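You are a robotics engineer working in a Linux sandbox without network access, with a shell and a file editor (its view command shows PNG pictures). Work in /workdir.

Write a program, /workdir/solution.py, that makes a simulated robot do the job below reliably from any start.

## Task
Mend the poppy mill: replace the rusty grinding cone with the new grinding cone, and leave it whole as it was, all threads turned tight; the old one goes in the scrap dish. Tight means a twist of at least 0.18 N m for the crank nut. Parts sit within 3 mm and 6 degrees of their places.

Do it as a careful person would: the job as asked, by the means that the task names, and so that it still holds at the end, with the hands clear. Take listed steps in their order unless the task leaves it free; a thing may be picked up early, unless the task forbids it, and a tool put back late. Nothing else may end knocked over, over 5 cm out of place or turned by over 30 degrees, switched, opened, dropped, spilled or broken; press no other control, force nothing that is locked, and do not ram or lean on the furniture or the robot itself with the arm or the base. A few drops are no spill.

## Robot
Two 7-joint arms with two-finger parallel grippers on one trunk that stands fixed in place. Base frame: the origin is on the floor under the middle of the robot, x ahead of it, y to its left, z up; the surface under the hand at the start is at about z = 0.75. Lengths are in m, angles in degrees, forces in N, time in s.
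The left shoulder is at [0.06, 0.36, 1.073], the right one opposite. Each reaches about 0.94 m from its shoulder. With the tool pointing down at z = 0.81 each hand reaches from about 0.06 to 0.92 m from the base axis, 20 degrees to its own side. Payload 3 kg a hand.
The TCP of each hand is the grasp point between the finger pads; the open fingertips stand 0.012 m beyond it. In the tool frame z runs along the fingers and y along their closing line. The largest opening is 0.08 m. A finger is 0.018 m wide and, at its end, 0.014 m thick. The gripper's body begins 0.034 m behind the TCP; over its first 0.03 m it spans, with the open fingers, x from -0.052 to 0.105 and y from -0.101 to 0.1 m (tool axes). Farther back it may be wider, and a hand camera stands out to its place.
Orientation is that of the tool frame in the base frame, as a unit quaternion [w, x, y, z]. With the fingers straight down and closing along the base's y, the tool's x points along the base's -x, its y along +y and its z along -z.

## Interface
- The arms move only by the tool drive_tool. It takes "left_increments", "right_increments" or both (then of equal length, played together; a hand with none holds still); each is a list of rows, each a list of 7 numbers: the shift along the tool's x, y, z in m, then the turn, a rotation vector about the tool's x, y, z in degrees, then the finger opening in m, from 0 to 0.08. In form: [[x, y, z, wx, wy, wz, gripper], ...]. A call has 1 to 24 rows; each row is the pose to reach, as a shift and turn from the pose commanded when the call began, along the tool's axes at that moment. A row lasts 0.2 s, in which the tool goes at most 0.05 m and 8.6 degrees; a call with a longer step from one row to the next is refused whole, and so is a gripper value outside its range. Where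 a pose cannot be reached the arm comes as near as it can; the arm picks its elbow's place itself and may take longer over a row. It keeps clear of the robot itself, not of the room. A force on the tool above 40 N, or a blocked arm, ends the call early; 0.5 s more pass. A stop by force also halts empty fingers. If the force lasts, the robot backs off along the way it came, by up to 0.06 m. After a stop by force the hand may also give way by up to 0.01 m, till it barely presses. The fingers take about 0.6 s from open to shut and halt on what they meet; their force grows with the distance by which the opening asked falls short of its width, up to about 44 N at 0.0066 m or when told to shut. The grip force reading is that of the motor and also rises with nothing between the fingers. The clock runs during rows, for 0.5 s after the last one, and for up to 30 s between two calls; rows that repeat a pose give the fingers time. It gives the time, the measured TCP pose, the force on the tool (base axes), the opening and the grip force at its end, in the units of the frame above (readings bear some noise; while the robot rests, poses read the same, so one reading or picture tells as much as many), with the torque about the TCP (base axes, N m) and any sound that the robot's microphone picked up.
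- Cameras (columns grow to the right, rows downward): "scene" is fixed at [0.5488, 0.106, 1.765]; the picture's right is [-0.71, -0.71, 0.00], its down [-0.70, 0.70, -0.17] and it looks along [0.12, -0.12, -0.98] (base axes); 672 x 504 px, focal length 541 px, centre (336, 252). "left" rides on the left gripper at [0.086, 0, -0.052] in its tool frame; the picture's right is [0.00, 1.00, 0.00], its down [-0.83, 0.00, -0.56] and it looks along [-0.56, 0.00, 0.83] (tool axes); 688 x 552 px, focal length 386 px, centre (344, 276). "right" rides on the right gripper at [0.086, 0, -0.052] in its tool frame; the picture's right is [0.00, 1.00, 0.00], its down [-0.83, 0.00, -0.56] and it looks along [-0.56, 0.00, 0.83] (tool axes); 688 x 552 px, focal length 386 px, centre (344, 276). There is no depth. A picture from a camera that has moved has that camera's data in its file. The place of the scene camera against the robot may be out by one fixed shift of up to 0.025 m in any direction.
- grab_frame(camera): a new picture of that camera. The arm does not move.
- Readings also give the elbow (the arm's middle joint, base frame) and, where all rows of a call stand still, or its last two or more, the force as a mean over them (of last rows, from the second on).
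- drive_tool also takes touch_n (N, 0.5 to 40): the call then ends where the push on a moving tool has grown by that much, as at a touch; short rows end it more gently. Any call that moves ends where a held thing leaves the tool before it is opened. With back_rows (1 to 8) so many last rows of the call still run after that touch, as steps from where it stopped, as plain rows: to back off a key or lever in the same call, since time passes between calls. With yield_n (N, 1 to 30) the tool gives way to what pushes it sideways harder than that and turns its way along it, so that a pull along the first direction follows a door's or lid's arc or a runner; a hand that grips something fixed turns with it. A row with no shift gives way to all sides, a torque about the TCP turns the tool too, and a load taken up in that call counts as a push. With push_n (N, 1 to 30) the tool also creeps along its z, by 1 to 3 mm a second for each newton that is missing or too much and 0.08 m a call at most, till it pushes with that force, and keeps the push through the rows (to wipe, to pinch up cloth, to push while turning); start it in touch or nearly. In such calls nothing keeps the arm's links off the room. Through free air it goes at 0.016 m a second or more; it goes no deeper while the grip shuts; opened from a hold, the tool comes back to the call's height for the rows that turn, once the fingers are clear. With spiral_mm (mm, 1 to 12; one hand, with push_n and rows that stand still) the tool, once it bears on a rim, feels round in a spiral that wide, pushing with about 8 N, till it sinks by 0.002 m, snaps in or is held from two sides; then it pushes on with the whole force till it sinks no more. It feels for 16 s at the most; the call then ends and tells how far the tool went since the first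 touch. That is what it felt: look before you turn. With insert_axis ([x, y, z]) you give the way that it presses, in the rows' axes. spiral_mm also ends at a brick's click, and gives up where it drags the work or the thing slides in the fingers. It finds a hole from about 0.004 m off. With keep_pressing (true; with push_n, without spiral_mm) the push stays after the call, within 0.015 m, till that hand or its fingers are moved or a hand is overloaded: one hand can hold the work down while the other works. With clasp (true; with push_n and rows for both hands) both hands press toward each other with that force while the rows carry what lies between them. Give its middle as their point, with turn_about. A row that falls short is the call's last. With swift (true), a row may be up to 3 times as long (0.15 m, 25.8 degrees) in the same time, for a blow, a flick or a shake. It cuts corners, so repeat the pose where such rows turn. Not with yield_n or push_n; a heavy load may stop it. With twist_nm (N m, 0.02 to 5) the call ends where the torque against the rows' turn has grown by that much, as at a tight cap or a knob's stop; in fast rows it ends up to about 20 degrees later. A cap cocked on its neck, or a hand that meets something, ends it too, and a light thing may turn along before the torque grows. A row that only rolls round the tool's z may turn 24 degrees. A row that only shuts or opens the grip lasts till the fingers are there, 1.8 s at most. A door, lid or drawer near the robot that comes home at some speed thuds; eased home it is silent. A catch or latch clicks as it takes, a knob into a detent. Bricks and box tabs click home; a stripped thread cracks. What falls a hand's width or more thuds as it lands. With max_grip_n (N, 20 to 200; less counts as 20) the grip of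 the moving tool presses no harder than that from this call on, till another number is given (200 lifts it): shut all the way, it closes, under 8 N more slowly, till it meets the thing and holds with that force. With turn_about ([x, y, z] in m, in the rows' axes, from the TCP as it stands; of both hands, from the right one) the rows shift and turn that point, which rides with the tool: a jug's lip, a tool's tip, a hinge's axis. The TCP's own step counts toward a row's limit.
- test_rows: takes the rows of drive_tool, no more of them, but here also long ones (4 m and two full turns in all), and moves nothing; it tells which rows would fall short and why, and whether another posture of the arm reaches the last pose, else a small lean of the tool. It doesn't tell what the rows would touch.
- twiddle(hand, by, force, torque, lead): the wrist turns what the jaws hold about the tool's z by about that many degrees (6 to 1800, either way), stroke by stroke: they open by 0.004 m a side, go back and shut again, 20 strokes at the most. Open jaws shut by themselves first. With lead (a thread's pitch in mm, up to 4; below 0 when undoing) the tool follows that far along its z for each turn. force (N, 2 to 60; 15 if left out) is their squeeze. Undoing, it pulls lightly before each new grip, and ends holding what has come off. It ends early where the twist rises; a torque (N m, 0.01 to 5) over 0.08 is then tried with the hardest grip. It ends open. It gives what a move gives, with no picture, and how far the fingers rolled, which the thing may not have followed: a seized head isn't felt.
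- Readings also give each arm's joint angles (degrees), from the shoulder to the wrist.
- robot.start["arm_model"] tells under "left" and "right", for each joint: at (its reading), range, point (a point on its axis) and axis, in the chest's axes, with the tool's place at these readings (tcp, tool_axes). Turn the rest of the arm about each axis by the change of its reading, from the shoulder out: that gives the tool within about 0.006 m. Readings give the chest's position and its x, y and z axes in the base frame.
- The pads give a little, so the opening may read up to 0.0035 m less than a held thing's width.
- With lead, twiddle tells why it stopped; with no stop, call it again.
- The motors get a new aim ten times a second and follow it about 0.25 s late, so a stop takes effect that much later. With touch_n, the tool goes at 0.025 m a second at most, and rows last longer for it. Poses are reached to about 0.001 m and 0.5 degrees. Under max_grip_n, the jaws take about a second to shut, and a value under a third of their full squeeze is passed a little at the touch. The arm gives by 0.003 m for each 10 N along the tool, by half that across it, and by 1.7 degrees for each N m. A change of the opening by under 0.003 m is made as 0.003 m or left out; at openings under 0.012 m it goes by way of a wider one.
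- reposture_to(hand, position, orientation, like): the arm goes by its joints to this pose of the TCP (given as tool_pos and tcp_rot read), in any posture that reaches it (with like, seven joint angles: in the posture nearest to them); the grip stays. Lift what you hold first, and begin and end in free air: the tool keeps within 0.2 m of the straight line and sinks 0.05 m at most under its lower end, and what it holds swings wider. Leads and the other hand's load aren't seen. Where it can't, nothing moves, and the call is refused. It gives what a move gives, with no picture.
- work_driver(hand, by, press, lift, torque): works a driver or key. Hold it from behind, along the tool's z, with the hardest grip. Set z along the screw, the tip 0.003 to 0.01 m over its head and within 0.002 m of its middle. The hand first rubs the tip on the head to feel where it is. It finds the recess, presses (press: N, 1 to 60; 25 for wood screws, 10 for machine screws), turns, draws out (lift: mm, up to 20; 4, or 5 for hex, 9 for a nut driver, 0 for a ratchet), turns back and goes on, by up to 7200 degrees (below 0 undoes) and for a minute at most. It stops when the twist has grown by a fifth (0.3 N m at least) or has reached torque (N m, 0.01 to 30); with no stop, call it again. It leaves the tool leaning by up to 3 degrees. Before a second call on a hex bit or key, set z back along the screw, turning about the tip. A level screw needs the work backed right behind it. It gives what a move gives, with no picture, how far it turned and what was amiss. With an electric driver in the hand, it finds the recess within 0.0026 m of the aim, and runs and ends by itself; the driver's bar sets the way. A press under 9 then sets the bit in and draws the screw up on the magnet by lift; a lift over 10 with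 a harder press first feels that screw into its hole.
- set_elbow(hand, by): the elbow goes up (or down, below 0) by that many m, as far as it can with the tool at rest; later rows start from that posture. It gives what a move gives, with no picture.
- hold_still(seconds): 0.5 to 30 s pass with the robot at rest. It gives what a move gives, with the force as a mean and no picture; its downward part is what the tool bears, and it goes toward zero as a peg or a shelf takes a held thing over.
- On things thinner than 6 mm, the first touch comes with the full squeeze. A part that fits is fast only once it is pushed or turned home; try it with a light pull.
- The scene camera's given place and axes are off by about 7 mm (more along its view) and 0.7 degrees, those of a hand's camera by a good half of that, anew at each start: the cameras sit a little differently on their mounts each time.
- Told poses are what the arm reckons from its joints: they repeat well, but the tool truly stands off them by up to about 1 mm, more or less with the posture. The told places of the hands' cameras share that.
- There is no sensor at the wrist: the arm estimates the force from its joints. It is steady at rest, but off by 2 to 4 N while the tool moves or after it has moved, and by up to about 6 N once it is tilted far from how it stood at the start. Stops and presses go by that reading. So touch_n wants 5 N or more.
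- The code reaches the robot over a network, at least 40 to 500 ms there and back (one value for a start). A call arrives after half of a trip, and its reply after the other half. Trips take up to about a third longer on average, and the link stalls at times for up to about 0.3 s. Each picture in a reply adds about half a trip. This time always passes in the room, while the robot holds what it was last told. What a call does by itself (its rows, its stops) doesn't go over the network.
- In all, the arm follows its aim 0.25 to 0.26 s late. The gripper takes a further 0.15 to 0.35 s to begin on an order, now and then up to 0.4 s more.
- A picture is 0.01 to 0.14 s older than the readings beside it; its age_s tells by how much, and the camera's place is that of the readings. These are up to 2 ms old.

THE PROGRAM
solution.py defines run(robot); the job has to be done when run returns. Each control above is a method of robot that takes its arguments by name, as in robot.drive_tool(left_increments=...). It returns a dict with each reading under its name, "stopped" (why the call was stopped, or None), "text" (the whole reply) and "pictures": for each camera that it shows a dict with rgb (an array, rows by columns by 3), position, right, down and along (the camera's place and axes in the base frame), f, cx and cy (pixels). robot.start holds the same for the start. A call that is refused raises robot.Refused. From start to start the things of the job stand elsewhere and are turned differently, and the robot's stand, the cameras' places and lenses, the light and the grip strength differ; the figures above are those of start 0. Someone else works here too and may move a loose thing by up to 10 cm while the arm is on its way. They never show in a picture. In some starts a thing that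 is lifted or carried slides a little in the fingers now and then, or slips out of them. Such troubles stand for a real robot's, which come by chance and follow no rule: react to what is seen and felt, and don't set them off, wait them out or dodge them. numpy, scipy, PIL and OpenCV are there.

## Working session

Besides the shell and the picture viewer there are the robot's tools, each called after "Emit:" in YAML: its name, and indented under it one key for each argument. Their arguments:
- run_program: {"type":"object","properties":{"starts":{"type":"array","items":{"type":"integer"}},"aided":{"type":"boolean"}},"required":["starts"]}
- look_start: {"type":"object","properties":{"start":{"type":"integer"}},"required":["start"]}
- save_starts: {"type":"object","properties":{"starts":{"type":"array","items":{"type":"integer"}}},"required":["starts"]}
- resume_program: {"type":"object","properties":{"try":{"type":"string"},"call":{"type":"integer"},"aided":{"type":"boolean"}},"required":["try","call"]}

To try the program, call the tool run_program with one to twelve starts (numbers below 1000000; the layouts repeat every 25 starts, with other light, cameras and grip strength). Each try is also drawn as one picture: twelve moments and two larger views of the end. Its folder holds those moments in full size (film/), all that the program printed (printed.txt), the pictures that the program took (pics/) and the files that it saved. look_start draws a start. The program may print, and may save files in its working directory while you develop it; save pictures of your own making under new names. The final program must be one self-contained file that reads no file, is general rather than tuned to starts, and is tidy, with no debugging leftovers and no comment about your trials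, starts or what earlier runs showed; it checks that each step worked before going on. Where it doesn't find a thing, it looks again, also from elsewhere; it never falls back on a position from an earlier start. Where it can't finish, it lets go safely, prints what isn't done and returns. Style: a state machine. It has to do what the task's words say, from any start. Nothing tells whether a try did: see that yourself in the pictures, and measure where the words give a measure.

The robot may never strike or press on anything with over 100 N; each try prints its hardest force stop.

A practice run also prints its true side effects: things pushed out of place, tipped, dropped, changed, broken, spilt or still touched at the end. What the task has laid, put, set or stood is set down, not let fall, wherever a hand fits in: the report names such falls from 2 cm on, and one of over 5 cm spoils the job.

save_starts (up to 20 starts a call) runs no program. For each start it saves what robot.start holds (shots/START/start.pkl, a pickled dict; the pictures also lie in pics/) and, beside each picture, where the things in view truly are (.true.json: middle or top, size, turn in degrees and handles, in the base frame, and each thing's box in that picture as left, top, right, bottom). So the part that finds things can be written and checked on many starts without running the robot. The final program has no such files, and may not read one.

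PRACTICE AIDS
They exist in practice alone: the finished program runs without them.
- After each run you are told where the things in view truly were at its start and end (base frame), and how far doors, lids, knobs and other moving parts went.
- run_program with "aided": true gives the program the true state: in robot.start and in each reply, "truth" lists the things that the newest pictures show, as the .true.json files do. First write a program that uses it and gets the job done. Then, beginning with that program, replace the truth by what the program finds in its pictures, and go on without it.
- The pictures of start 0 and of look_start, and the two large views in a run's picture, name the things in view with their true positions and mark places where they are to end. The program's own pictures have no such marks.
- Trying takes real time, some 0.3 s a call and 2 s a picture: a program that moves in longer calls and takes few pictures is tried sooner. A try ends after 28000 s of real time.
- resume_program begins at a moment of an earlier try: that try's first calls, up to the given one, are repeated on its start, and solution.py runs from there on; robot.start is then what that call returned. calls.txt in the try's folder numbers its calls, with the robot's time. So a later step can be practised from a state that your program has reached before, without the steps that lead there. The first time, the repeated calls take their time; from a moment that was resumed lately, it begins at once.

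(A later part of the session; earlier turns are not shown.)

View /workdir/dev/m1.png

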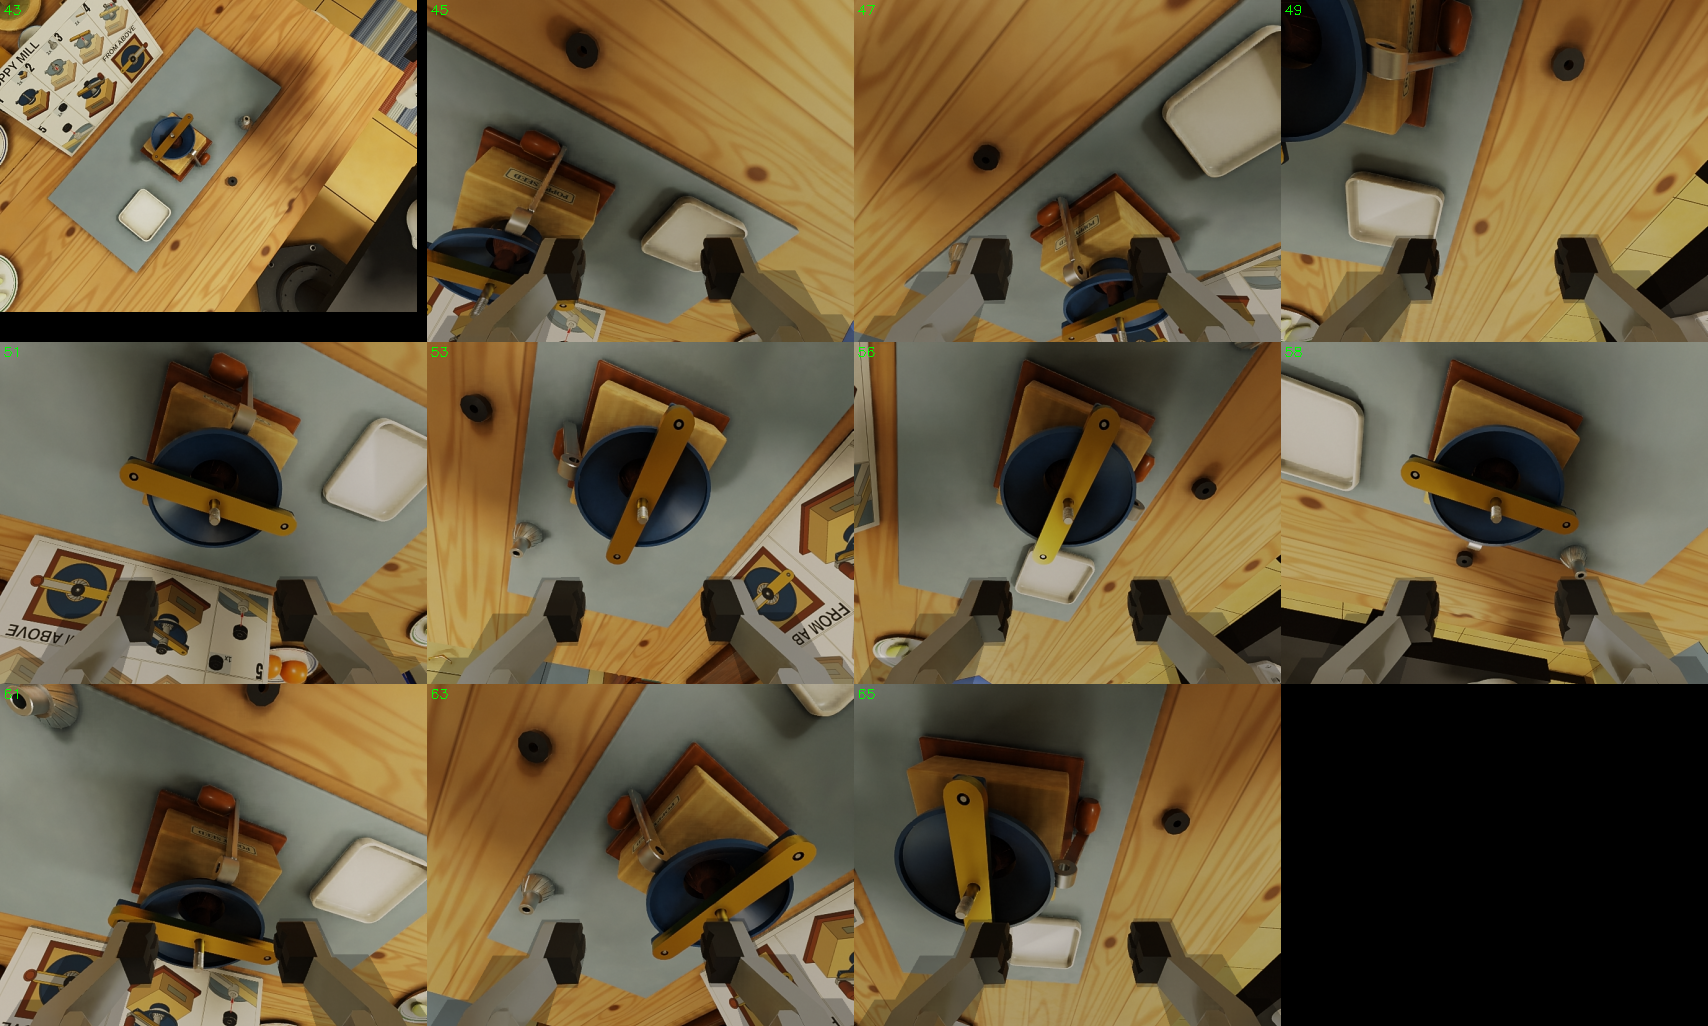

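```bash
cd /workdir; grep -n -A22 'STATE screw' runs/025_start24/log.txt | cut -c1-330 | head -60; echo ------; grep -n -B3 -A3 -i 'force on the tool\|40 N\|stopped' runs/025_start22/log.txt | grep -v '^--' | cut -c1-330 | tail -30
```

```text
212:[157 406] STATE screw crank nut
213-[158 407]    r 1r [-1.  -0.8 14.7] [-0.3 -0.5 -0. ] g40  -> [765.8 -31.5 942.4] f[1.  0.8 0.3] tz0.06 gap40.5 gf0.0 q [17, 53, 15, 57, -12, 71, -39]  
214-[159 410]    r 8r [ 0.  0. 30.] [ 0.  0. -0.] g40 {'touch_n': 10} -> [766.2 -31.4 912.1] f[ 1.7  2.2 -1.3] tz0.07 gap40.5 gf0.1 q [17, 55, 14, 58, -12, 68, -39]  
215-[160 477]    TW {'hand': 'right', 'by': 1800, 'force': 25, 'torque': 0.28, 'lead': 1.25} -> [765.3 -30.5 907.6] f[ 0.6 -0.2  0.5] gap39.4 gf0.1 q7 103.0 ['fingers rolled: 1050.0', 'strokes: 7']
216-[161 542]    TW {'hand': 'right', 'by': 1360, 'force': 25, 'torque': 0.28, 'lead': 1.25} -> [765.5 -31.9 903.7] f[ 1.3 -1.1 -1.2] gap39.4 gf0.1 q7 103.5 ['fingers rolled: 900.0', 'strokes: 6']
217-[162 571]    TW {'hand': 'right', 'by': 237, 'force': 25, 'torque': 0.28, 'lead': 1.25} -> [766.1 -29.9 903.2] f[ 0.8  0.3 -1.2] gap39.4 gf0.1 q7 -12.8 ['fingers rolled: 237.0', 'strokes: 3']
218-[163 572]    r 1r [0. 0. 0.] [0. 0. 0.] g40  -> [766.1 -29.9 903.3] f[ 0.8  0.3 -1.2] tz0.19 gap39.4 gf0.1 q [20, 56, 8, 58, -7, 67, -13]  
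219-[164 573]    r 3r [  0.   0. -45.] [0. 0. 0.] g40  -> [766.6 -30.4 947.7] f[ 2.2  0.8 -0.6] tz0.11 gap39.4 gf0.0 q [20, 53, 9, 55, -6, 72, -13]  
220-[165 573]   recognise_on_spindle crank nut q0.94 [765.8 -30.3 890.9] y-89.9 t0.5 ERR [ 0.8 -0.4  0.9] true [765. -30. 898.] y153.0 t0 col[16.  14.4 12.3] (0.1s)
221-[165 573]   recognise_on_spindle crank q0.86 [765.7 -30.4 876.4] y-89.4 t0.6 ERR [1.  0.  0.1] true [765. -72. 897.] y-90.0 t0 col[59.4 26.9  9.3] (0.2s)
222-[165 573] MISHAP The crank nut hasn't come tight.
223:[165 573] STATE screw crank nut
224-[166 574]    r 1r [ 0.6  0.5 13.3] [ 0.9 -0.  -0. ] g40  -> [766.2 -30.5 935.2] f[ 1.5  1.3 -0.1] tz0.12 gap39.4 gf0.0 q [20, 53, 8, 57, -7, 70, -12]  
225-[167 577]    r 8r [ 0.  0. 30.] [-0.  0.  0.] g40 {'touch_n': 10} -> [766.2 -30.2 904.9] f[2.4 0.8 1.9] tz0.17 gap39.4 gf0.1 q [20, 55, 8, 58, -7, 67, -12]  
226-[168 593]    TW {'hand': 'right', 'by': 574, 'force': 25, 'torque': 0.28, 'lead': 1.25} -> [764.9 -30.4 904.9] f[2.  1.6 0.7] gap39.4 gf0.1 q7 70.6 ['fingers rolled: 82.0', 'strokes: 3', 'stopped: the twist at the wrist rose to the torque asked for']
227-[169 594]    r 1r [0. 0. 0.] [0. 0. 0.] g40  -> [764.9 -30.4 904.9] f[2.  1.5 0.6] tz0.07 gap39.4 gf0.0 q [28, 55, -6, 59, 5, 67, 71]  
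228-[170 595]    r 3r [  0.   0. -45.] [0. 0. 0.] g40  -> [764.7 -30.3 949.8] f[1.5 0.4 0. ] tz0.01 gap39.4 gf0.0 q [28, 52, -6, 57, 5, 71, 71]  
229-[171 595]   recognise_on_spindle crank nut q0.96 [765.5 -30.4 890.6] y-89.9 t0.6 ERR [ 0.5 -0.3  0.6] true [765. -30. 898.] y65.0 t0 col[17.4 15.9 12.7] (0.1s)
230-[171 595]   recognise_on_spindle crank q0.62 [765.4 -30.4 876.4] y-91.4 t0.2 ERR [-0.7  0.2  0.5] true [765. -72. 897.] y-90.0 t0 colNone (0.3s)
231-[171 595] STATE inspect crank nut
232-[172 598]    r 11r [  4.5 -15.1 -32.9] [  0.    0.  -72.6] g50  -> [750.8 -37.3 982.7] f[ 2.3  0.  -0.6] tz0.11 gap49.6 gf0.0 q [22, 46, 6, 63, -4, 71, 2]  
233-[173 598]   recognise_on_spindle bearing bridge q0.95 [765.6 -29.9 867.4] y-90.2 t0.7 ERR [0.6 0.1 0.9] true [765. -30. 871.] y-90.0 t0 col[13.8 13.2 13.2] (0.1s)
234-[173 598]   recognise_on_spindle crank q0.89 [765.8 -30.6 876.8] y-89.7 t0.8 ERR [ 0.8 -0.1  0.4] true [765. -72. 897.] y-90.0 t0 col[65.5 31.1  9.7] (0.2s)
235-[173 598]   recognise_on_spindle crank nut q0.93 [765.6 -30.3 890.2] y-89.9 t0.3 ERR [ 0.6 -0.4  0.2] true [765. -30. 898.] y65.0 t0 col[17.  15.6 12.7] (0.0s)
236-[174 602]    r 12r [ 496.7 -234.4  -97.2] [ 0.   0.  25.1] g50  -> [ 400.9 -459.7 1078.8] f[ 1.1  0.8 -1.1] tz0.08 gap49.6 gf0.0 q [-4, -36, -12, 151, -8, 65, -10]  
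237-[175 602] END crank nut [765.6 -30.3 890.2] y-89.9 t0.3
238-[175 602] END crank [765.8 -30.6 876.8] y-89.7 t0.8
239-[175 602] END bearing bridge [765.6 -29.9 867.4] y-90.2 t0.7
240-[175 602] END rusty grinding cone [696.9 161.  767. ] y-90.2 t0.1
241-[175 602] END new grinding cone [765.4 -30.3 823.3] y-89.9 t0.6
------
18-[13 26]    r 8r [ 0.  0. 30.] [0. 0. 0.] g40 {'touch_n': 10} -> [764.6 -79.6 903.7] f[-0.2 -0.3  0.5] tz0.01 gap40.0 gf0.1 q [26, 49, -6, 69, 6, 62, 77]  
19-[14 96]    TW {'hand': 'right', 'by': -1800, 'force': 25, 'torque': 1.0, 'lead': -1.25} -> [763.8 -80.4 907. ] f[ 1.3 -1.3  0.7] gap41.6 gf0.0 q7 -196.6 ['fingers rolled: -1010.0', 'strokes: 6']
20-[15 160]    TW {'hand': 'right', 'by': -1800, 'force': 25, 'torque': 1.0, 'lead': -1.25} -> [764.4 -79.8 908.9] f[ 2.5 -0.7  1.6] gap39.6 gf0.2 q7 -187.0 ['fingers rolled: -710.0', 'strokes: 5']
21:[16 207]    TW {'hand': 'right', 'by': -1800, 'force': 25, 'torque': 1.0, 'lead': -1.25} -> [764.2 -79.5 915.3] f[ 0.6 -0.4 -0.4] gap25.6 gf22.1 q7 -187.6 ['fingers rolled: -540.0', 'strokes: 4', 'stopped: it has come off its thread and is still held']
22-[17 208]    r 1r [0. 0. 0.] [0. 0. 0.] g0  -> [764.2 -79.5 915.2] f[ 0.5 -0.4 -0.3] tz-0.09 gap25.4 gf37.0 q [0, 54, 34, 67, -30, 68, -188]  
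23-[17 208] STATE lift crank nut
24-[18 210]    r 4r [ -0.1   0.1 -12.1] [-0. -0. -0.] g0 {'touch_n': 20} -> [764.4 -79.3 928.5] f[0.4 1.2 1.3] tz-0.13 gap25.4 gf37.1 q [0, 53, 34, 67, -29, 69, -188]  
53-[40 245]   measure_hold crank q0.91 was [-0.2 -0.1 13.7] now [-0.1 -0.1 13.7] t0.6 [ 554.2 -181.4  773.9] y-90.1 t0.7 ERR [-1.1 -1.7 -0. ] true [ 555. -221.  795.] y-90.0 t0 (0.2s)
54-[40 245]   lower lean1 [ 554.7 -179.7  749.1] y-90.2 t0.0
55-[41 247]    r 2r [-0.  -0.2 17.1] [-0.3 -0.   0.1] g0  -> [ 554.5 -180.8  770.8] f[ 2.4 -0.9  0. ] tz-0.08 gap21.4 gf38.2 q [4, 30, 13, 129, -17, 22, -58]  
56:[42 248]    r 7r [ 0.  -0.1 12. ] [-0.  0.  0.] g0 {'touch_n': 6} -> [ 555.3 -180.6  763.7] f[1.4 0.3 0.7] tz-0.18 gap21.4 gf38.1 q [5, 31, 13, 129, -18, 22, -57] row 6: the force on the tool passed its limit at 40 N (the readings are from after the stop) 
57-[43 250]    r 3r [-0.7  0.5  4.9] [-0.1 -0.2 -0.1] g0 {'touch_n': 6} -> [ 555.4 -180.6  763.7] f[ 1.7 -0.5  0.4] tz-0.22 gap21.4 gf37.5 q [5, 31, 13, 129, -18, 22, -57] row 3: TOUCH 
58-[44 251]    r 1r [0. 0. 0.] [0. 0. 0.] g38  -> [ 555.3 -180.6  763.6] f[1.5 0.  0.2] tz-0.22 gap38.4 gf0.1 q [5, 31, 13, 129, -18, 22, -57]  
59-[45 253]    r 4r [  0.   0. -45.] [0. 0. 0.] g38  -> [ 555.6 -180.3  808.9] f[ 2.2  0.4 -1.2] tz-0.16 gap38.4 gf0.1 q [2, 25, 16, 131, -15, 27, -60]  
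211-[159 434]    r 8r [ 0.  0. 30.] [-0. -0. -0.] g40 {'touch_n': 10} -> [764.4 -80.7 911.1] f[ 2.  -0.2  1.1] tz0.1 gap40.6 gf0.1 q [13, 49, 13, 70, -11, 62, -29]  
212-[160 501]    TW {'hand': 'right', 'by': 1800, 'force': 25, 'torque': 0.28, 'lead': 1.25} -> [764.5 -80.2 907.9] f[ 1.  -2.   2.1] gap41.6 gf0.1 q7 101.8 ['fingers rolled: 1040.0', 'strokes: 7']
213-[161 565]    TW {'hand': 'right', 'by': 1800, 'force': 25, 'torque': 0.28, 'lead': 1.25} -> [763.4 -79.2 905.8] f[ 0.1 -1.1  0.3] gap40.6 gf0.0 q7 102.3 ['fingers rolled: 900.0', 'strokes: 6']
214:[162 603]    TW {'hand': 'right', 'by': 1237, 'force': 25, 'torque': 0.28, 'lead': 1.25} -> [764.1 -80.1 904.6] f[ 0.2  0.2 -1.2] gap39.6 gf0.1 q7 27.6 ['fingers rolled: 326.0', 'strokes: 4', 'stopped: the twist at the wrist rose to the torque asked for']
215-[163 604]    r 1r [0. 0. 0.] [0. 0. 0.] g40  -> [764.1 -80.1 904.6] f[ 0.2  0.2 -1.3] tz-0.23 gap39.6 gf0.0 q [21, 48, 1, 70, -1, 61, 28]  
216-[164 605]    r 3r [  0.  -0. -45.] [0. 0. 0.] g40  -> [763.4 -80.3 949.6] f[ 3.3 -1.7 -0.3] tz-0.19 gap39.6 gf0.1 q [21, 45, 1, 69, -1, 66, 28]  
217-[165 605]   recognise_on_spindle crank nut q0.94 [764.5 -80.6 889.6] y-90.2 t0.3 ERR [-0.6 -0.6 -0.4] true [765. -80. 898.] y62.0 t0 col[16.1 13.9 11.1] (0.1s)
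235-[178 635]    r 9r [-82.    0.    8.8] [ 0.   0.  68.2] g40  -> [764.5 -81.4 942.7] f[ 0.3 -2.   1.2] tz-0.13 gap39.6 gf0.0 q [18, 46, 6, 68, -5, 66, 2]  
236-[179 636]    r 1r [ 0.  0. 10.] [-0.  0. -0.] g40  -> [764.6 -81.3 934.2] f[ 1.9 -0.5  2. ] tz-0.15 gap39.6 gf0.2 q [18, 47, 6, 68, -5, 65, 2]  
237-[180 638]    r 8r [ 0.  0. 30.] [-0.  0. -0.] g40 {'touch_n': 10} -> [764.2 -81.7 903.7] f[ 2.3 -0.5  1.2] tz0.19 gap39.6 gf0.0 q [18, 49, 6, 70, -5, 62, 2]  
238:[181 664]    TW {'hand': 'right', 'by': 588, 'force': 25, 'torque': 0.28, 'lead': 1.25} -> [764.5 -80.1 903.4] f[1.8 1.6 0.4] gap39.6 gf0.0 q7 -54.7 ['fingers rolled: 114.0', 'strokes: 4', 'stopped: the twist at the wrist rose to the torque asked for']
239-[182 664]    r 1r [0. 0. 0.] [0. 0. 0.] g40  -> [764.5 -80.1 903.4] f[1.8 1.5 0.4] tz-0.06 gap39.6 gf0.0 q [11, 50, 16, 69, -14, 63, -55]  
240-[183 666]    r 3r [  0.   0. -45.] [0. 0. 0.] g40  -> [763.8 -80.4 948.2] f[ 1.4 -0.1  0.3] tz0.09 gap39.6 gf0.0 q [11, 47, 17, 67, -13, 67, -55]  
241-[184 666]   recognise_on_spindle crank nut q0.93 [764.6 -81.1 889.3] y-90.2 t0.6 ERR [-0.5 -1.1 -0.7] true [765. -80. 898.] y60.0 t0 col[25.6 24.5 20.3] (0.0s)
```

```bash
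cd /workdir; for s in 1 3 8 9 15 16 17 18 22 23 24; do echo "== $s"; awk '/STATE screw/{f=1} f' runs/025_start$s/log.txt | grep 'TW \|on_spindle crank \|MISHAP\|STATE' | grep -v 'STATE insp' | sed -e "s/{'hand': '[a-z]*', //; s/'force': 25, //; s/, 'lead': [-0-9.]*}//; s/recognise_on_spindle//; s/ col\[.*//" | cut -c1-250; done
```

```text
== 1
[159 438] STATE screw crank nut
[162 509]    TW 'by': 1800, 'torque': 0.28 -> [765.4 -80.4 907.3] f[-1.2 -0.7  1. ] gap42.4 gf0.0 q7 107.0 ['fingers rolled: 1030.0', 'strokes: 7']
[163 574]    TW 'by': 1582, 'torque': 0.28 -> [765.2 -80.4 903.7] f[-1.4  0.2  1.2] gap42.9 gf0.1 q7 107.2 ['fingers rolled: 900.0', 'strokes: 6']
[164 614]    TW 'by': 545, 'torque': 0.28 -> [765.4 -80.5 901.9] f[-0.4  1.5 -0.1] gap42.4 gf0.1 q7 66.3 ['fingers rolled: 326.0', 'strokes: 4', 'stopped: the twist at the wrist rose to the torque asked for']
[167 616]    crank nut q0.92 [765.3 -79.8 890. ] y-89.8 t0.6 ERR [ 0.2  0.2 -0.1] true [765. -80. 898.] y66.0 t0
[167 616]    crank q0.68 [765.5 -80.  875.4] y-91.5 t0.3 ERR [-0.7  0.5 -0.8] true [ 765. -122.  897.] y-91.0 t0
[169 620]    crank q0.91 [766.1 -80.2 875.2] y-89.9 t0.8 ERR [ 1.   0.2 -1.1] true [ 765. -122.  897.] y-91.0 t0
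[169 620]    crank nut q0.97 [765.7 -80.1 889.5] y-89.8 t0.2 ERR [ 0.7 -0.1 -0.5] true [765. -80. 898.] y66.0 t0
== 3
[291 720] STATE screw crank nut
[294 791]    TW 'by': 1800, 'torque': 0.28 -> [763.3 -79.3 903.4] f[-1.9  0.7 -0.5] gap41.0 gf0.1 q7 105.2 ['fingers rolled: 990.0', 'strokes: 7']
[295 844]    TW 'by': 600, 'torque': 0.28 -> [764.2 -80.3 900.8] f[-2.6  1.3  0.2] gap41.0 gf0.0 q7 -6.7 ['fingers rolled: 600.0', 'strokes: 5']
[298 846]    crank nut q0.95 [763.8 -80.4 891.1] y-90.2 t0.2 ERR [-1.2 -0.4 -0.9] true [765. -80. 900.] y98.0 t0
[298 846]    crank q0.89 [764.3 -80.6 874. ] y-86.9 t0.8 ERR [-0.7 -0.7 -1.6] true [ 767. -121.  897.] y-87.0 t0
[298 846] MISHAP The crank nut hasn't come tight.
[298 846] STATE screw crank nut
[301 912]    TW 'by': 1090, 'torque': 0.28 -> [763.8 -80.7 901.2] f[-1.8  0.8 -0.4] gap39.5 gf0.0 q7 -28.4 ['fingers rolled: 754.0', 'strokes: 7', 'stopped: the twist at the wrist rose to the torque asked for']
[304 914]    crank nut q0.93 [763.7 -80.6 889.2] y-90.2 t1.1 ERR [-1.5 -0.6 -0.8] true [765. -80. 898.] y76.0 t0
[304 914]    crank q0.91 [764.  -80.6 875.5] y-88.2 t0.8 ERR [-1.8 -0.7 -0. ] true [ 767. -121.  897.] y-87.0 t0
[306 916]    crank q0.91 [764.  -80.5 874.3] y-87.0 t1.4 ERR [-1.3 -0.5 -1.1] true [ 767. -121.  897.] y-87.0 t0
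[306 916]    crank nut q0.96 [763.7 -80.6 888.6] y-90.2 t0.5 ERR [-1.3 -0.6 -1.4] true [765. -80. 898.] y76.0 t0
== 8
[193 540] STATE screw crank nut
[196 611]    TW 'by': 1800, 'torque': 0.28 -> [813.4 121.4 907.1] f[1.3 0.3 0.2] gap42.3 gf0.0 q7 -193.8 ['fingers rolled: 1080.0', 'strokes: 7']
[197 675]    TW 'by': 1743, 'torque': 0.28 -> [813.8 120.7 906.5] f[-0.3  1.1 -0.6] gap42.3 gf0.1 q7 -194.8 ['fingers rolled: 900.0', 'strokes: 6']
[198 713]    TW 'by': 1571, 'torque': 0.28 -> [814.2 120.9 906.1] f[0.4 1.3 0.1] gap42.3 gf0.2 q7 -111.7 ['fingers rolled: 326.0', 'strokes: 4', 'stopped: the twist at the wrist rose to the torque asked for']
[201 716]    crank nut q0.88 [814.6 120.3 888.8] y-89.8 t1.6 ERR [ 0.4 -0.6 -1.2] true [814. 121. 898.] y-112.0 t0
[201 716]    crank q0.75 [814.3 120.4 874.7] y-89.5 t0.3 ERR [ 0.6 -0.1 -1.5] true [814.  79. 897.] y-90.0 t0
[203 721]    crank q0.89 [814.7 120.  875.1] y-89.7 t1.1 ERR [ 0.5 -0.4 -0.8] true [814.  79. 897.] y-90.0 t0
[203 721]    crank nut q0.92 [814.5 120.3 887.9] y-89.8 t0.6 ERR [ 0.5 -0.8 -2.1] true [814. 121. 898.] y-112.0 t0
== 9
[177 460] STATE screw crank nut
[180 530]    TW 'by': 1800, 'torque': 0.28 -> [765.   19.5 908. ] f[-1.2 -0.3  1.7] gap39.6 gf0.1 q7 -191.5 ['fingers rolled: 1060.0', 'strokes: 7']
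[181 594]    TW 'by': 1671, 'torque': 0.28 -> [764.6  19.9 904.7] f[ 0.6 -0.1  0.1] gap39.6 gf0.0 q7 -191.8 ['fingers rolled: 900.0', 'strokes: 6']
[182 631]    TW 'by': 721, 'torque': 0.28 -> [765.4  20.3 903.6] f[ 1.  -0.3  1.2] gap39.6 gf0.0 q7 -105.9 ['fingers rolled: 325.0', 'strokes: 4', 'stopped: the twist at the wrist rose to the torque asked for']
[185 633]    crank nut q0.96 [765.   20.2 889.8] y-89.7 t0.4 ERR [ 0.   0.3 -0.2] true [765.  20. 898.] y-116.0 t0
[185 633]    crank q0.74 [765.   19.9 875.3] y-90.2 t0.3 ERR [-0.1 -0.3 -0.5] true [765. -21. 897.] y-90.0 t0 colNone (0.3s)
[187 638]    crank q0.83 [765.  20. 876.] y-90.0 t0.8 ERR [ 0.3 -0.4 -0.1] true [765. -21. 897.] y-90.0 t0
[187 638]    crank nut q0.91 [765.3  19.9 889.7] y-89.7 t0.4 ERR [ 0.4 -0.1 -0.3] true [765.  20. 898.] y-116.0 t0
== 15
[156 426] STATE screw crank nut
[159 496]    TW 'by': 1800, 'torque': 0.28 -> [764.5 -29.9 909.2] f[ 0.3  0.2 -0.7] gap40.5 gf0.1 q7 102.1 ['fingers rolled: 1050.0', 'strokes: 7']
[160 559]    TW 'by': 1800, 'torque': 0.28 -> [764.4 -29.6 905.7] f[-0.4 -1.3 -0.7] gap40.5 gf0.1 q7 102.8 ['fingers rolled: 900.0', 'strokes: 6']
[161 596]    TW 'by': 1017, 'torque': 0.28 -> [764.3 -29.6 904.6] f[ 1.  -0.5 -1.1] gap40.5 gf0.2 q7 27.0 ['fingers rolled: 326.0', 'strokes: 4', 'stopped: the twist at the wrist rose to the torque asked for']
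[164 598]    crank nut q0.94 [764.3 -29.1 890.1] y-89.9 t0.6 ERR [-0.7  0.8  0.1] true [765. -30. 898.] y66.0 t0
[164 598]    crank q0.91 [764.6 -28.9 875.8] y-87.6 t0.6 ERR [ 0.1  0.7 -0.2] true [766. -71. 897.] y-88.0 t0
[166 601]    crank q0.91 [765.1 -29.1 875.1] y-86.6 t0.9 ERR [ 1.2  0.4 -1.1] true [766. -71. 897.] y-88.0 t0
[166 601]    crank nut q0.91 [764.4 -29.2 889.8] y-89.9 t0.4 ERR [-0.5  0.8 -0.2] true [765. -30. 898.] y66.0 t0
== 16
[155 400] STATE screw crank nut
[158 468]    TW 'by': 1800, 'torque': 0.28 -> [764.9 -30.4 909.2] f[ 0.5 -0.6 -0.6] gap42.1 gf0.0 q7 97.1 ['fingers rolled: 1030.0', 'strokes: 7']
[159 531]    TW 'by': 1800, 'torque': 0.28 -> [765.  -31.  906.5] f[-2.1 -1.   0.1] gap41.8 gf0.0 q7 107.1 ['fingers rolled: 910.0', 'strokes: 6']
[160 569]    TW 'by': 1415, 'torque': 0.28 -> [764.5 -30.5 906.1] f[-0.7 -0.2 -2. ] gap40.7 gf0.0 q7 31.4 ['fingers rolled: 316.0', 'strokes: 4', 'stopped: the twist at the wrist rose to the torque asked for']
[163 571]    crank nut q0.92 [764.4 -30.2 889.7] y-90.0 t0.2 ERR [-0.6 -0.2 -0.3] true [765. -30. 898.] y63.0 t0
[163 571]    crank q0.93 [764.7 -30.4 875.4] y-89.9 t0.2 ERR [-0.2  0.2 -0.5] true [765. -72. 897.] y-90.0 t0
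[165 573]    crank q0.88 [764.8 -30.3 875.9] y-89.7 t1.2 ERR [-0.5  0.3  0. ] true [765. -72. 897.] y-90.0 t0
[165 573]    crank nut q0.94 [764.4 -30.1 889.4] y-90.0 t0.1 ERR [-0.6 -0.1 -0.6] true [765. -30. 898.] y63.0 t0
== 17
[156 398] STATE screw crank nut
[159 466]    TW 'by': 1800, 'torque': 0.28 -> [765.2 -80.8 907.9] f[-0.8 -0.2 -0.2] gap42.2 gf0.0 q7 98.7 ['fingers rolled: 1020.0', 'strokes: 7']
[160 530]    TW 'by': 1783, 'torque': 0.28 -> [765.  -79.9 904.5] f[-0.2  1.6  0.7] gap42.5 gf0.1 q7 99.3 ['fingers rolled: 900.0', 'strokes: 6']
[161 577]    TW 'by': 804, 'torque': 0.28 -> [764.9 -80.6 903.2] f[-0.6 -0.5 -1.8] gap41.5 gf0.1 q7 -57.3 ['fingers rolled: 364.0', 'strokes: 5', 'stopped: the twist at the wrist rose to the torque asked for']
[164 579]    crank nut q0.92 [765.  -80.7 889.8] y-90.0 t0.5 ERR [-0.  -0.7 -0.2] true [765. -80. 898.] y62.0 t0
[164 579]    crank q0.75 [764.9 -80.1 876.7] y-88.1 t0.5 ERR [0.4 0.4 0.4] true [ 766. -122.  897.] y-88.0 t0
[166 582]    crank q0.88 [764.7 -80.5 876.6] y-87.8 t1.1 ERR [-0.1  0.1  0.4] true [ 766. -122.  897.] y-88.0 t0
[166 582]    crank nut q0.94 [764.8 -80.4 889.3] y-90.0 t0.2 ERR [-0.1 -0.4 -0.7] true [765. -80. 898.] y62.0 t0
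== 18
[172 450] STATE screw crank nut
[175 518]    TW 'by': 1800, 'torque': 0.28 -> [765.9  20.1 908.6] f[ 0.2 -1.  -0.8] gap39.7 gf0.2 q7 -192.4 ['fingers rolled: 1060.0', 'strokes: 7']
[176 582]    TW 'by': 1758, 'torque': 0.28 -> [765.5  20.1 905.5] f[-0.3 -0.6  0. ] gap40.6 gf0.0 q7 -193.4 ['fingers rolled: 900.0', 'strokes: 6']
[177 620]    TW 'by': 866, 'torque': 0.28 -> [765.4  19.8 904.5] f[-1.2  0.1  0. ] gap39.7 gf0.0 q7 -109.2 ['fingers rolled: 326.0', 'strokes: 4', 'stopped: the twist at the wrist rose to the torque asked for']
[180 622]    crank nut q0.69 [765.3  19.4 890.3] y-89.9 t0.7 ERR [ 0.4 -0.5  0.3] true [765.  20. 898.] y-119.0 t0
[180 622]    crank q0.94 [764.9  19.  876. ] y-76.5 t0.8 ERR [ 0.8 -0.   0.4] true [774. -21. 897.] y-77.0 t0
[180 622] STATE straighten crank nut
[180 622] MISHAP The crank has turned away from its place.
[183 636]    TW 'by': -120, 'torque': 1.0 -> [765.4  19.6 904.4] f[-0.9 -0.8 -1.1] gap40.6 gf0.1 q7 4.6 ['fingers rolled: -120.0', 'strokes: 2']
[186 638]    crank nut q0.93 [765.   19.4 891. ] y-89.9 t0.2 ERR [-0.  -0.6  1. ] true [765.  20. 898.] y1.0 t0
[186 638]    crank q0.89 [765.   19.3 877.1] y-76.1 t0.5 ERR [-0.2 -0.   0.9] true [775. -21. 897.] y-77.0 t1
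[195 656] STATE screw crank
[200 686]    TW 'by': 719, 'torque': 0.28 -> [765.2  19.8 905.3] f[ 0.2 -0.7  0.1] gap40.6 gf0.0 q7 -68.8 ['fingers rolled: 123.0', 'strokes: 3', 'stopped: the twist at the wrist rose to the torque asked for']
[203 687]    crank nut q0.83 [765.1  19.5 890.8] y-89.9 t0.3 ERR [ 0.1 -0.4  0.8] true [765.  20. 898.] y-121.0 t0
[203 687]    crank q0.88 [765.5  19.4 876.7] y-89.8 t0.1 ERR [-0.4  0.   0.8] true [766. -22. 897.] y-90.0 t0
[205 691]    crank q0.88 [765.3  19.5 877.6] y-89.4 t1.4 ERR [-0.7 -0.1  1.2] true [766. -22. 897.] y-90.0 t0
[205 691]    crank nut q0.93 [765.1  19.3 890.1] y-89.9 t0.2 ERR [ 0.1 -0.7  0.1] true [765.  20. 898.] y-121.0 t0
== 22
[157 430] STATE screw crank nut
[160 501]    TW 'by': 1800, 'torque': 0.28 -> [764.5 -80.2 907.9] f[ 1.  -2.   2.1] gap41.6 gf0.1 q7 101.8 ['fingers rolled: 1040.0', 'strokes: 7']
[161 565]    TW 'by': 1800, 'torque': 0.28 -> [763.4 -79.2 905.8] f[ 0.1 -1.1  0.3] gap40.6 gf0.0 q7 102.3 ['fingers rolled: 900.0', 'strokes: 6']
[162 603]    TW 'by': 1237, 'torque': 0.28 -> [764.1 -80.1 904.6] f[ 0.2  0.2 -1.2] gap39.6 gf0.1 q7 27.6 ['fingers rolled: 326.0', 'strokes: 4', 'stopped: the twist at the wrist rose to the torque asked for']
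[165 605]    crank nut q0.94 [764.5 -80.6 889.6] y-90.2 t0.3 ERR [-0.6 -0.6 -0.4] true [765. -80. 898.] y62.0 t0
[165 605]    crank q0.92 [764.8 -80.7 875.5] y-84.6 t1.2 ERR [-0.8 -0.9 -0.4] true [ 769. -121.  897.] y-85.0 t0
[165 605] STATE straighten crank nut
[165 605] MISHAP The crank has turned away from its place.
[168 620]    TW 'by': -120, 'torque': 1.0 -> [764.6 -80.2 903.3] f[ 0.9 -1.7  2.1] gap40.6 gf0.0 q7 -84.9 ['fingers rolled: -120.0', 'strokes: 2']
[171 622]    crank nut q0.94 [764.3 -81.  889.5] y-90.2 t0.4 ERR [-0.7 -1.  -0.5] true [765. -80. 898.] y-178.0 t0
[171 622]    crank q0.80 [764.7 -80.9 875.7] y-86.0 t0.4 ERR [-1.6 -1.2 -0.2] true [ 769. -121.  897.] y-85.0 t0
[177 632] STATE screw crank
[181 664]    TW 'by': 588, 'torque': 0.28 -> [764.5 -80.1 903.4] f[1.8 1.6 0.4] gap39.6 gf0.0 q7 -54.7 ['fingers rolled: 114.0', 'strokes: 4', 'stopped: the twist at the wrist rose to the torque asked for']
[184 666]    crank nut q0.93 [764.6 -81.1 889.3] y-90.2 t0.6 ERR [-0.5 -1.1 -0.7] true [765. -80. 898.] y60.0 t0
[184 666]    crank q0.83 [765.  -80.7 875.1] y-90.1 t0.6 ERR [-1.2 -0.2 -1.1] true [ 766. -122.  897.] y-90.0 t0
[186 669]    crank q0.87 [764.7 -81.  876.1] y-90.2 t0.7 ERR [-1.7 -0.2  0.4] true [ 766. -122.  897.] y-90.0 t0
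[186 669]    crank nut q0.94 [764.5 -80.8 889.3] y-90.2 t0.3 ERR [-0.5 -0.8 -0.7] true [765. -80. 898.] y60.0 t0
== 23
[176 476] STATE screw crank nut
[179 545]    TW 'by': 1800, 'torque': 0.28 -> [764.6  19.9 908.8] f[ 3.  -1.2  2.3] gap39.6 gf0.0 q7 -192.1 ['fingers rolled: 1060.0', 'strokes: 7']
[180 608]    TW 'by': 1800, 'torque': 0.28 -> [764.4  20.4 905.2] f[ 0.6 -0.8  2.5] gap39.6 gf0.0 q7 -193.0 ['fingers rolled: 900.0', 'strokes: 6']
[181 646]    TW 'by': 906, 'torque': 0.28 -> [764.7  19.5 905. ] f[ 2.6 -0.7  3.2] gap40.6 gf0.1 q7 -110.8 ['fingers rolled: 326.0', 'strokes: 4', 'stopped: the twist at the wrist rose to the torque asked for']
[184 649]    crank nut q0.67 [764.8  19.7 890.2] y-89.9 t0.6 ERR [-0.1 -0.3  0.1] true [765.  20. 898.] y-120.0 t0
[184 649]    crank q0.82 [764.7  19.4 876.1] y-89.9 t1.0 ERR [ 0.2 -0.   0.1] true [765. -22. 897.] y-90.0 t0
[186 654]    crank q0.88 [764.9  19.6 876.3] y-89.4 t0.7 ERR [0.1 0.  0.1] true [765. -22. 897.] y-90.0 t0
[186 654]    crank nut q0.94 [764.9  19.8 889.7] y-89.9 t0.3 ERR [-0.1 -0.2 -0.3] true [765.  20. 898.] y-120.0 t0
== 24
[157 406] STATE screw crank nut
[160 477]    TW 'by': 1800, 'torque': 0.28 -> [765.3 -30.5 907.6] f[ 0.6 -0.2  0.5] gap39.4 gf0.1 q7 103.0 ['fingers rolled: 1050.0', 'strokes: 7']
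[161 542]    TW 'by': 1360, 'torque': 0.28 -> [765.5 -31.9 903.7] f[ 1.3 -1.1 -1.2] gap39.4 gf0.1 q7 103.5 ['fingers rolled: 900.0', 'strokes: 6']
[162 571]    TW 'by': 237, 'torque': 0.28 -> [766.1 -29.9 903.2] f[ 0.8  0.3 -1.2] gap39.4 gf0.1 q7 -12.8 ['fingers rolled: 237.0', 'strokes: 3']
[165 573]    crank nut q0.94 [765.8 -30.3 890.9] y-89.9 t0.5 ERR [ 0.8 -0.4  0.9] true [765. -30. 898.] y153.0 t0
[165 573]    crank q0.86 [765.7 -30.4 876.4] y-89.4 t0.6 ERR [1.  0.  0.1] true [765. -72. 897.] y-90.0 t0
[165 573] MISHAP The crank nut hasn't come tight.
[165 573] STATE screw crank nut
[168 593]    TW 'by': 574, 'torque': 0.28 -> [764.9 -30.4 904.9] f[2.  1.6 0.7] gap39.4 gf0.1 q7 70.6 ['fingers rolled: 82.0', 'strokes: 3', 'stopped: the twist at the wrist rose to the torque asked for']
[171 595]    crank nut q0.96 [765.5 -30.4 890.6] y-89.9 t0.6 ERR [ 0.5 -0.3  0.6] true [765. -30. 898.] y65.0 t0
[171 595]    crank q0.62 [765.4 -30.4 876.4] y-91.4 t0.2 ERR [-0.7  0.2  0.5] true [765. -72. 897.] y-90.0 t0 colNone (0.3s)
[173 598]    crank q0.89 [765.8 -30.6 876.8] y-89.7 t0.8 ERR [ 0.8 -0.1  0.4] true [765. -72. 897.] y-90.0 t0
[173 598]    crank nut q0.93 [765.6 -30.3 890.2] y-89.9 t0.3 ERR [ 0.6 -0.4  0.2] true [765. -30. 898.] y65.0 t0
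```

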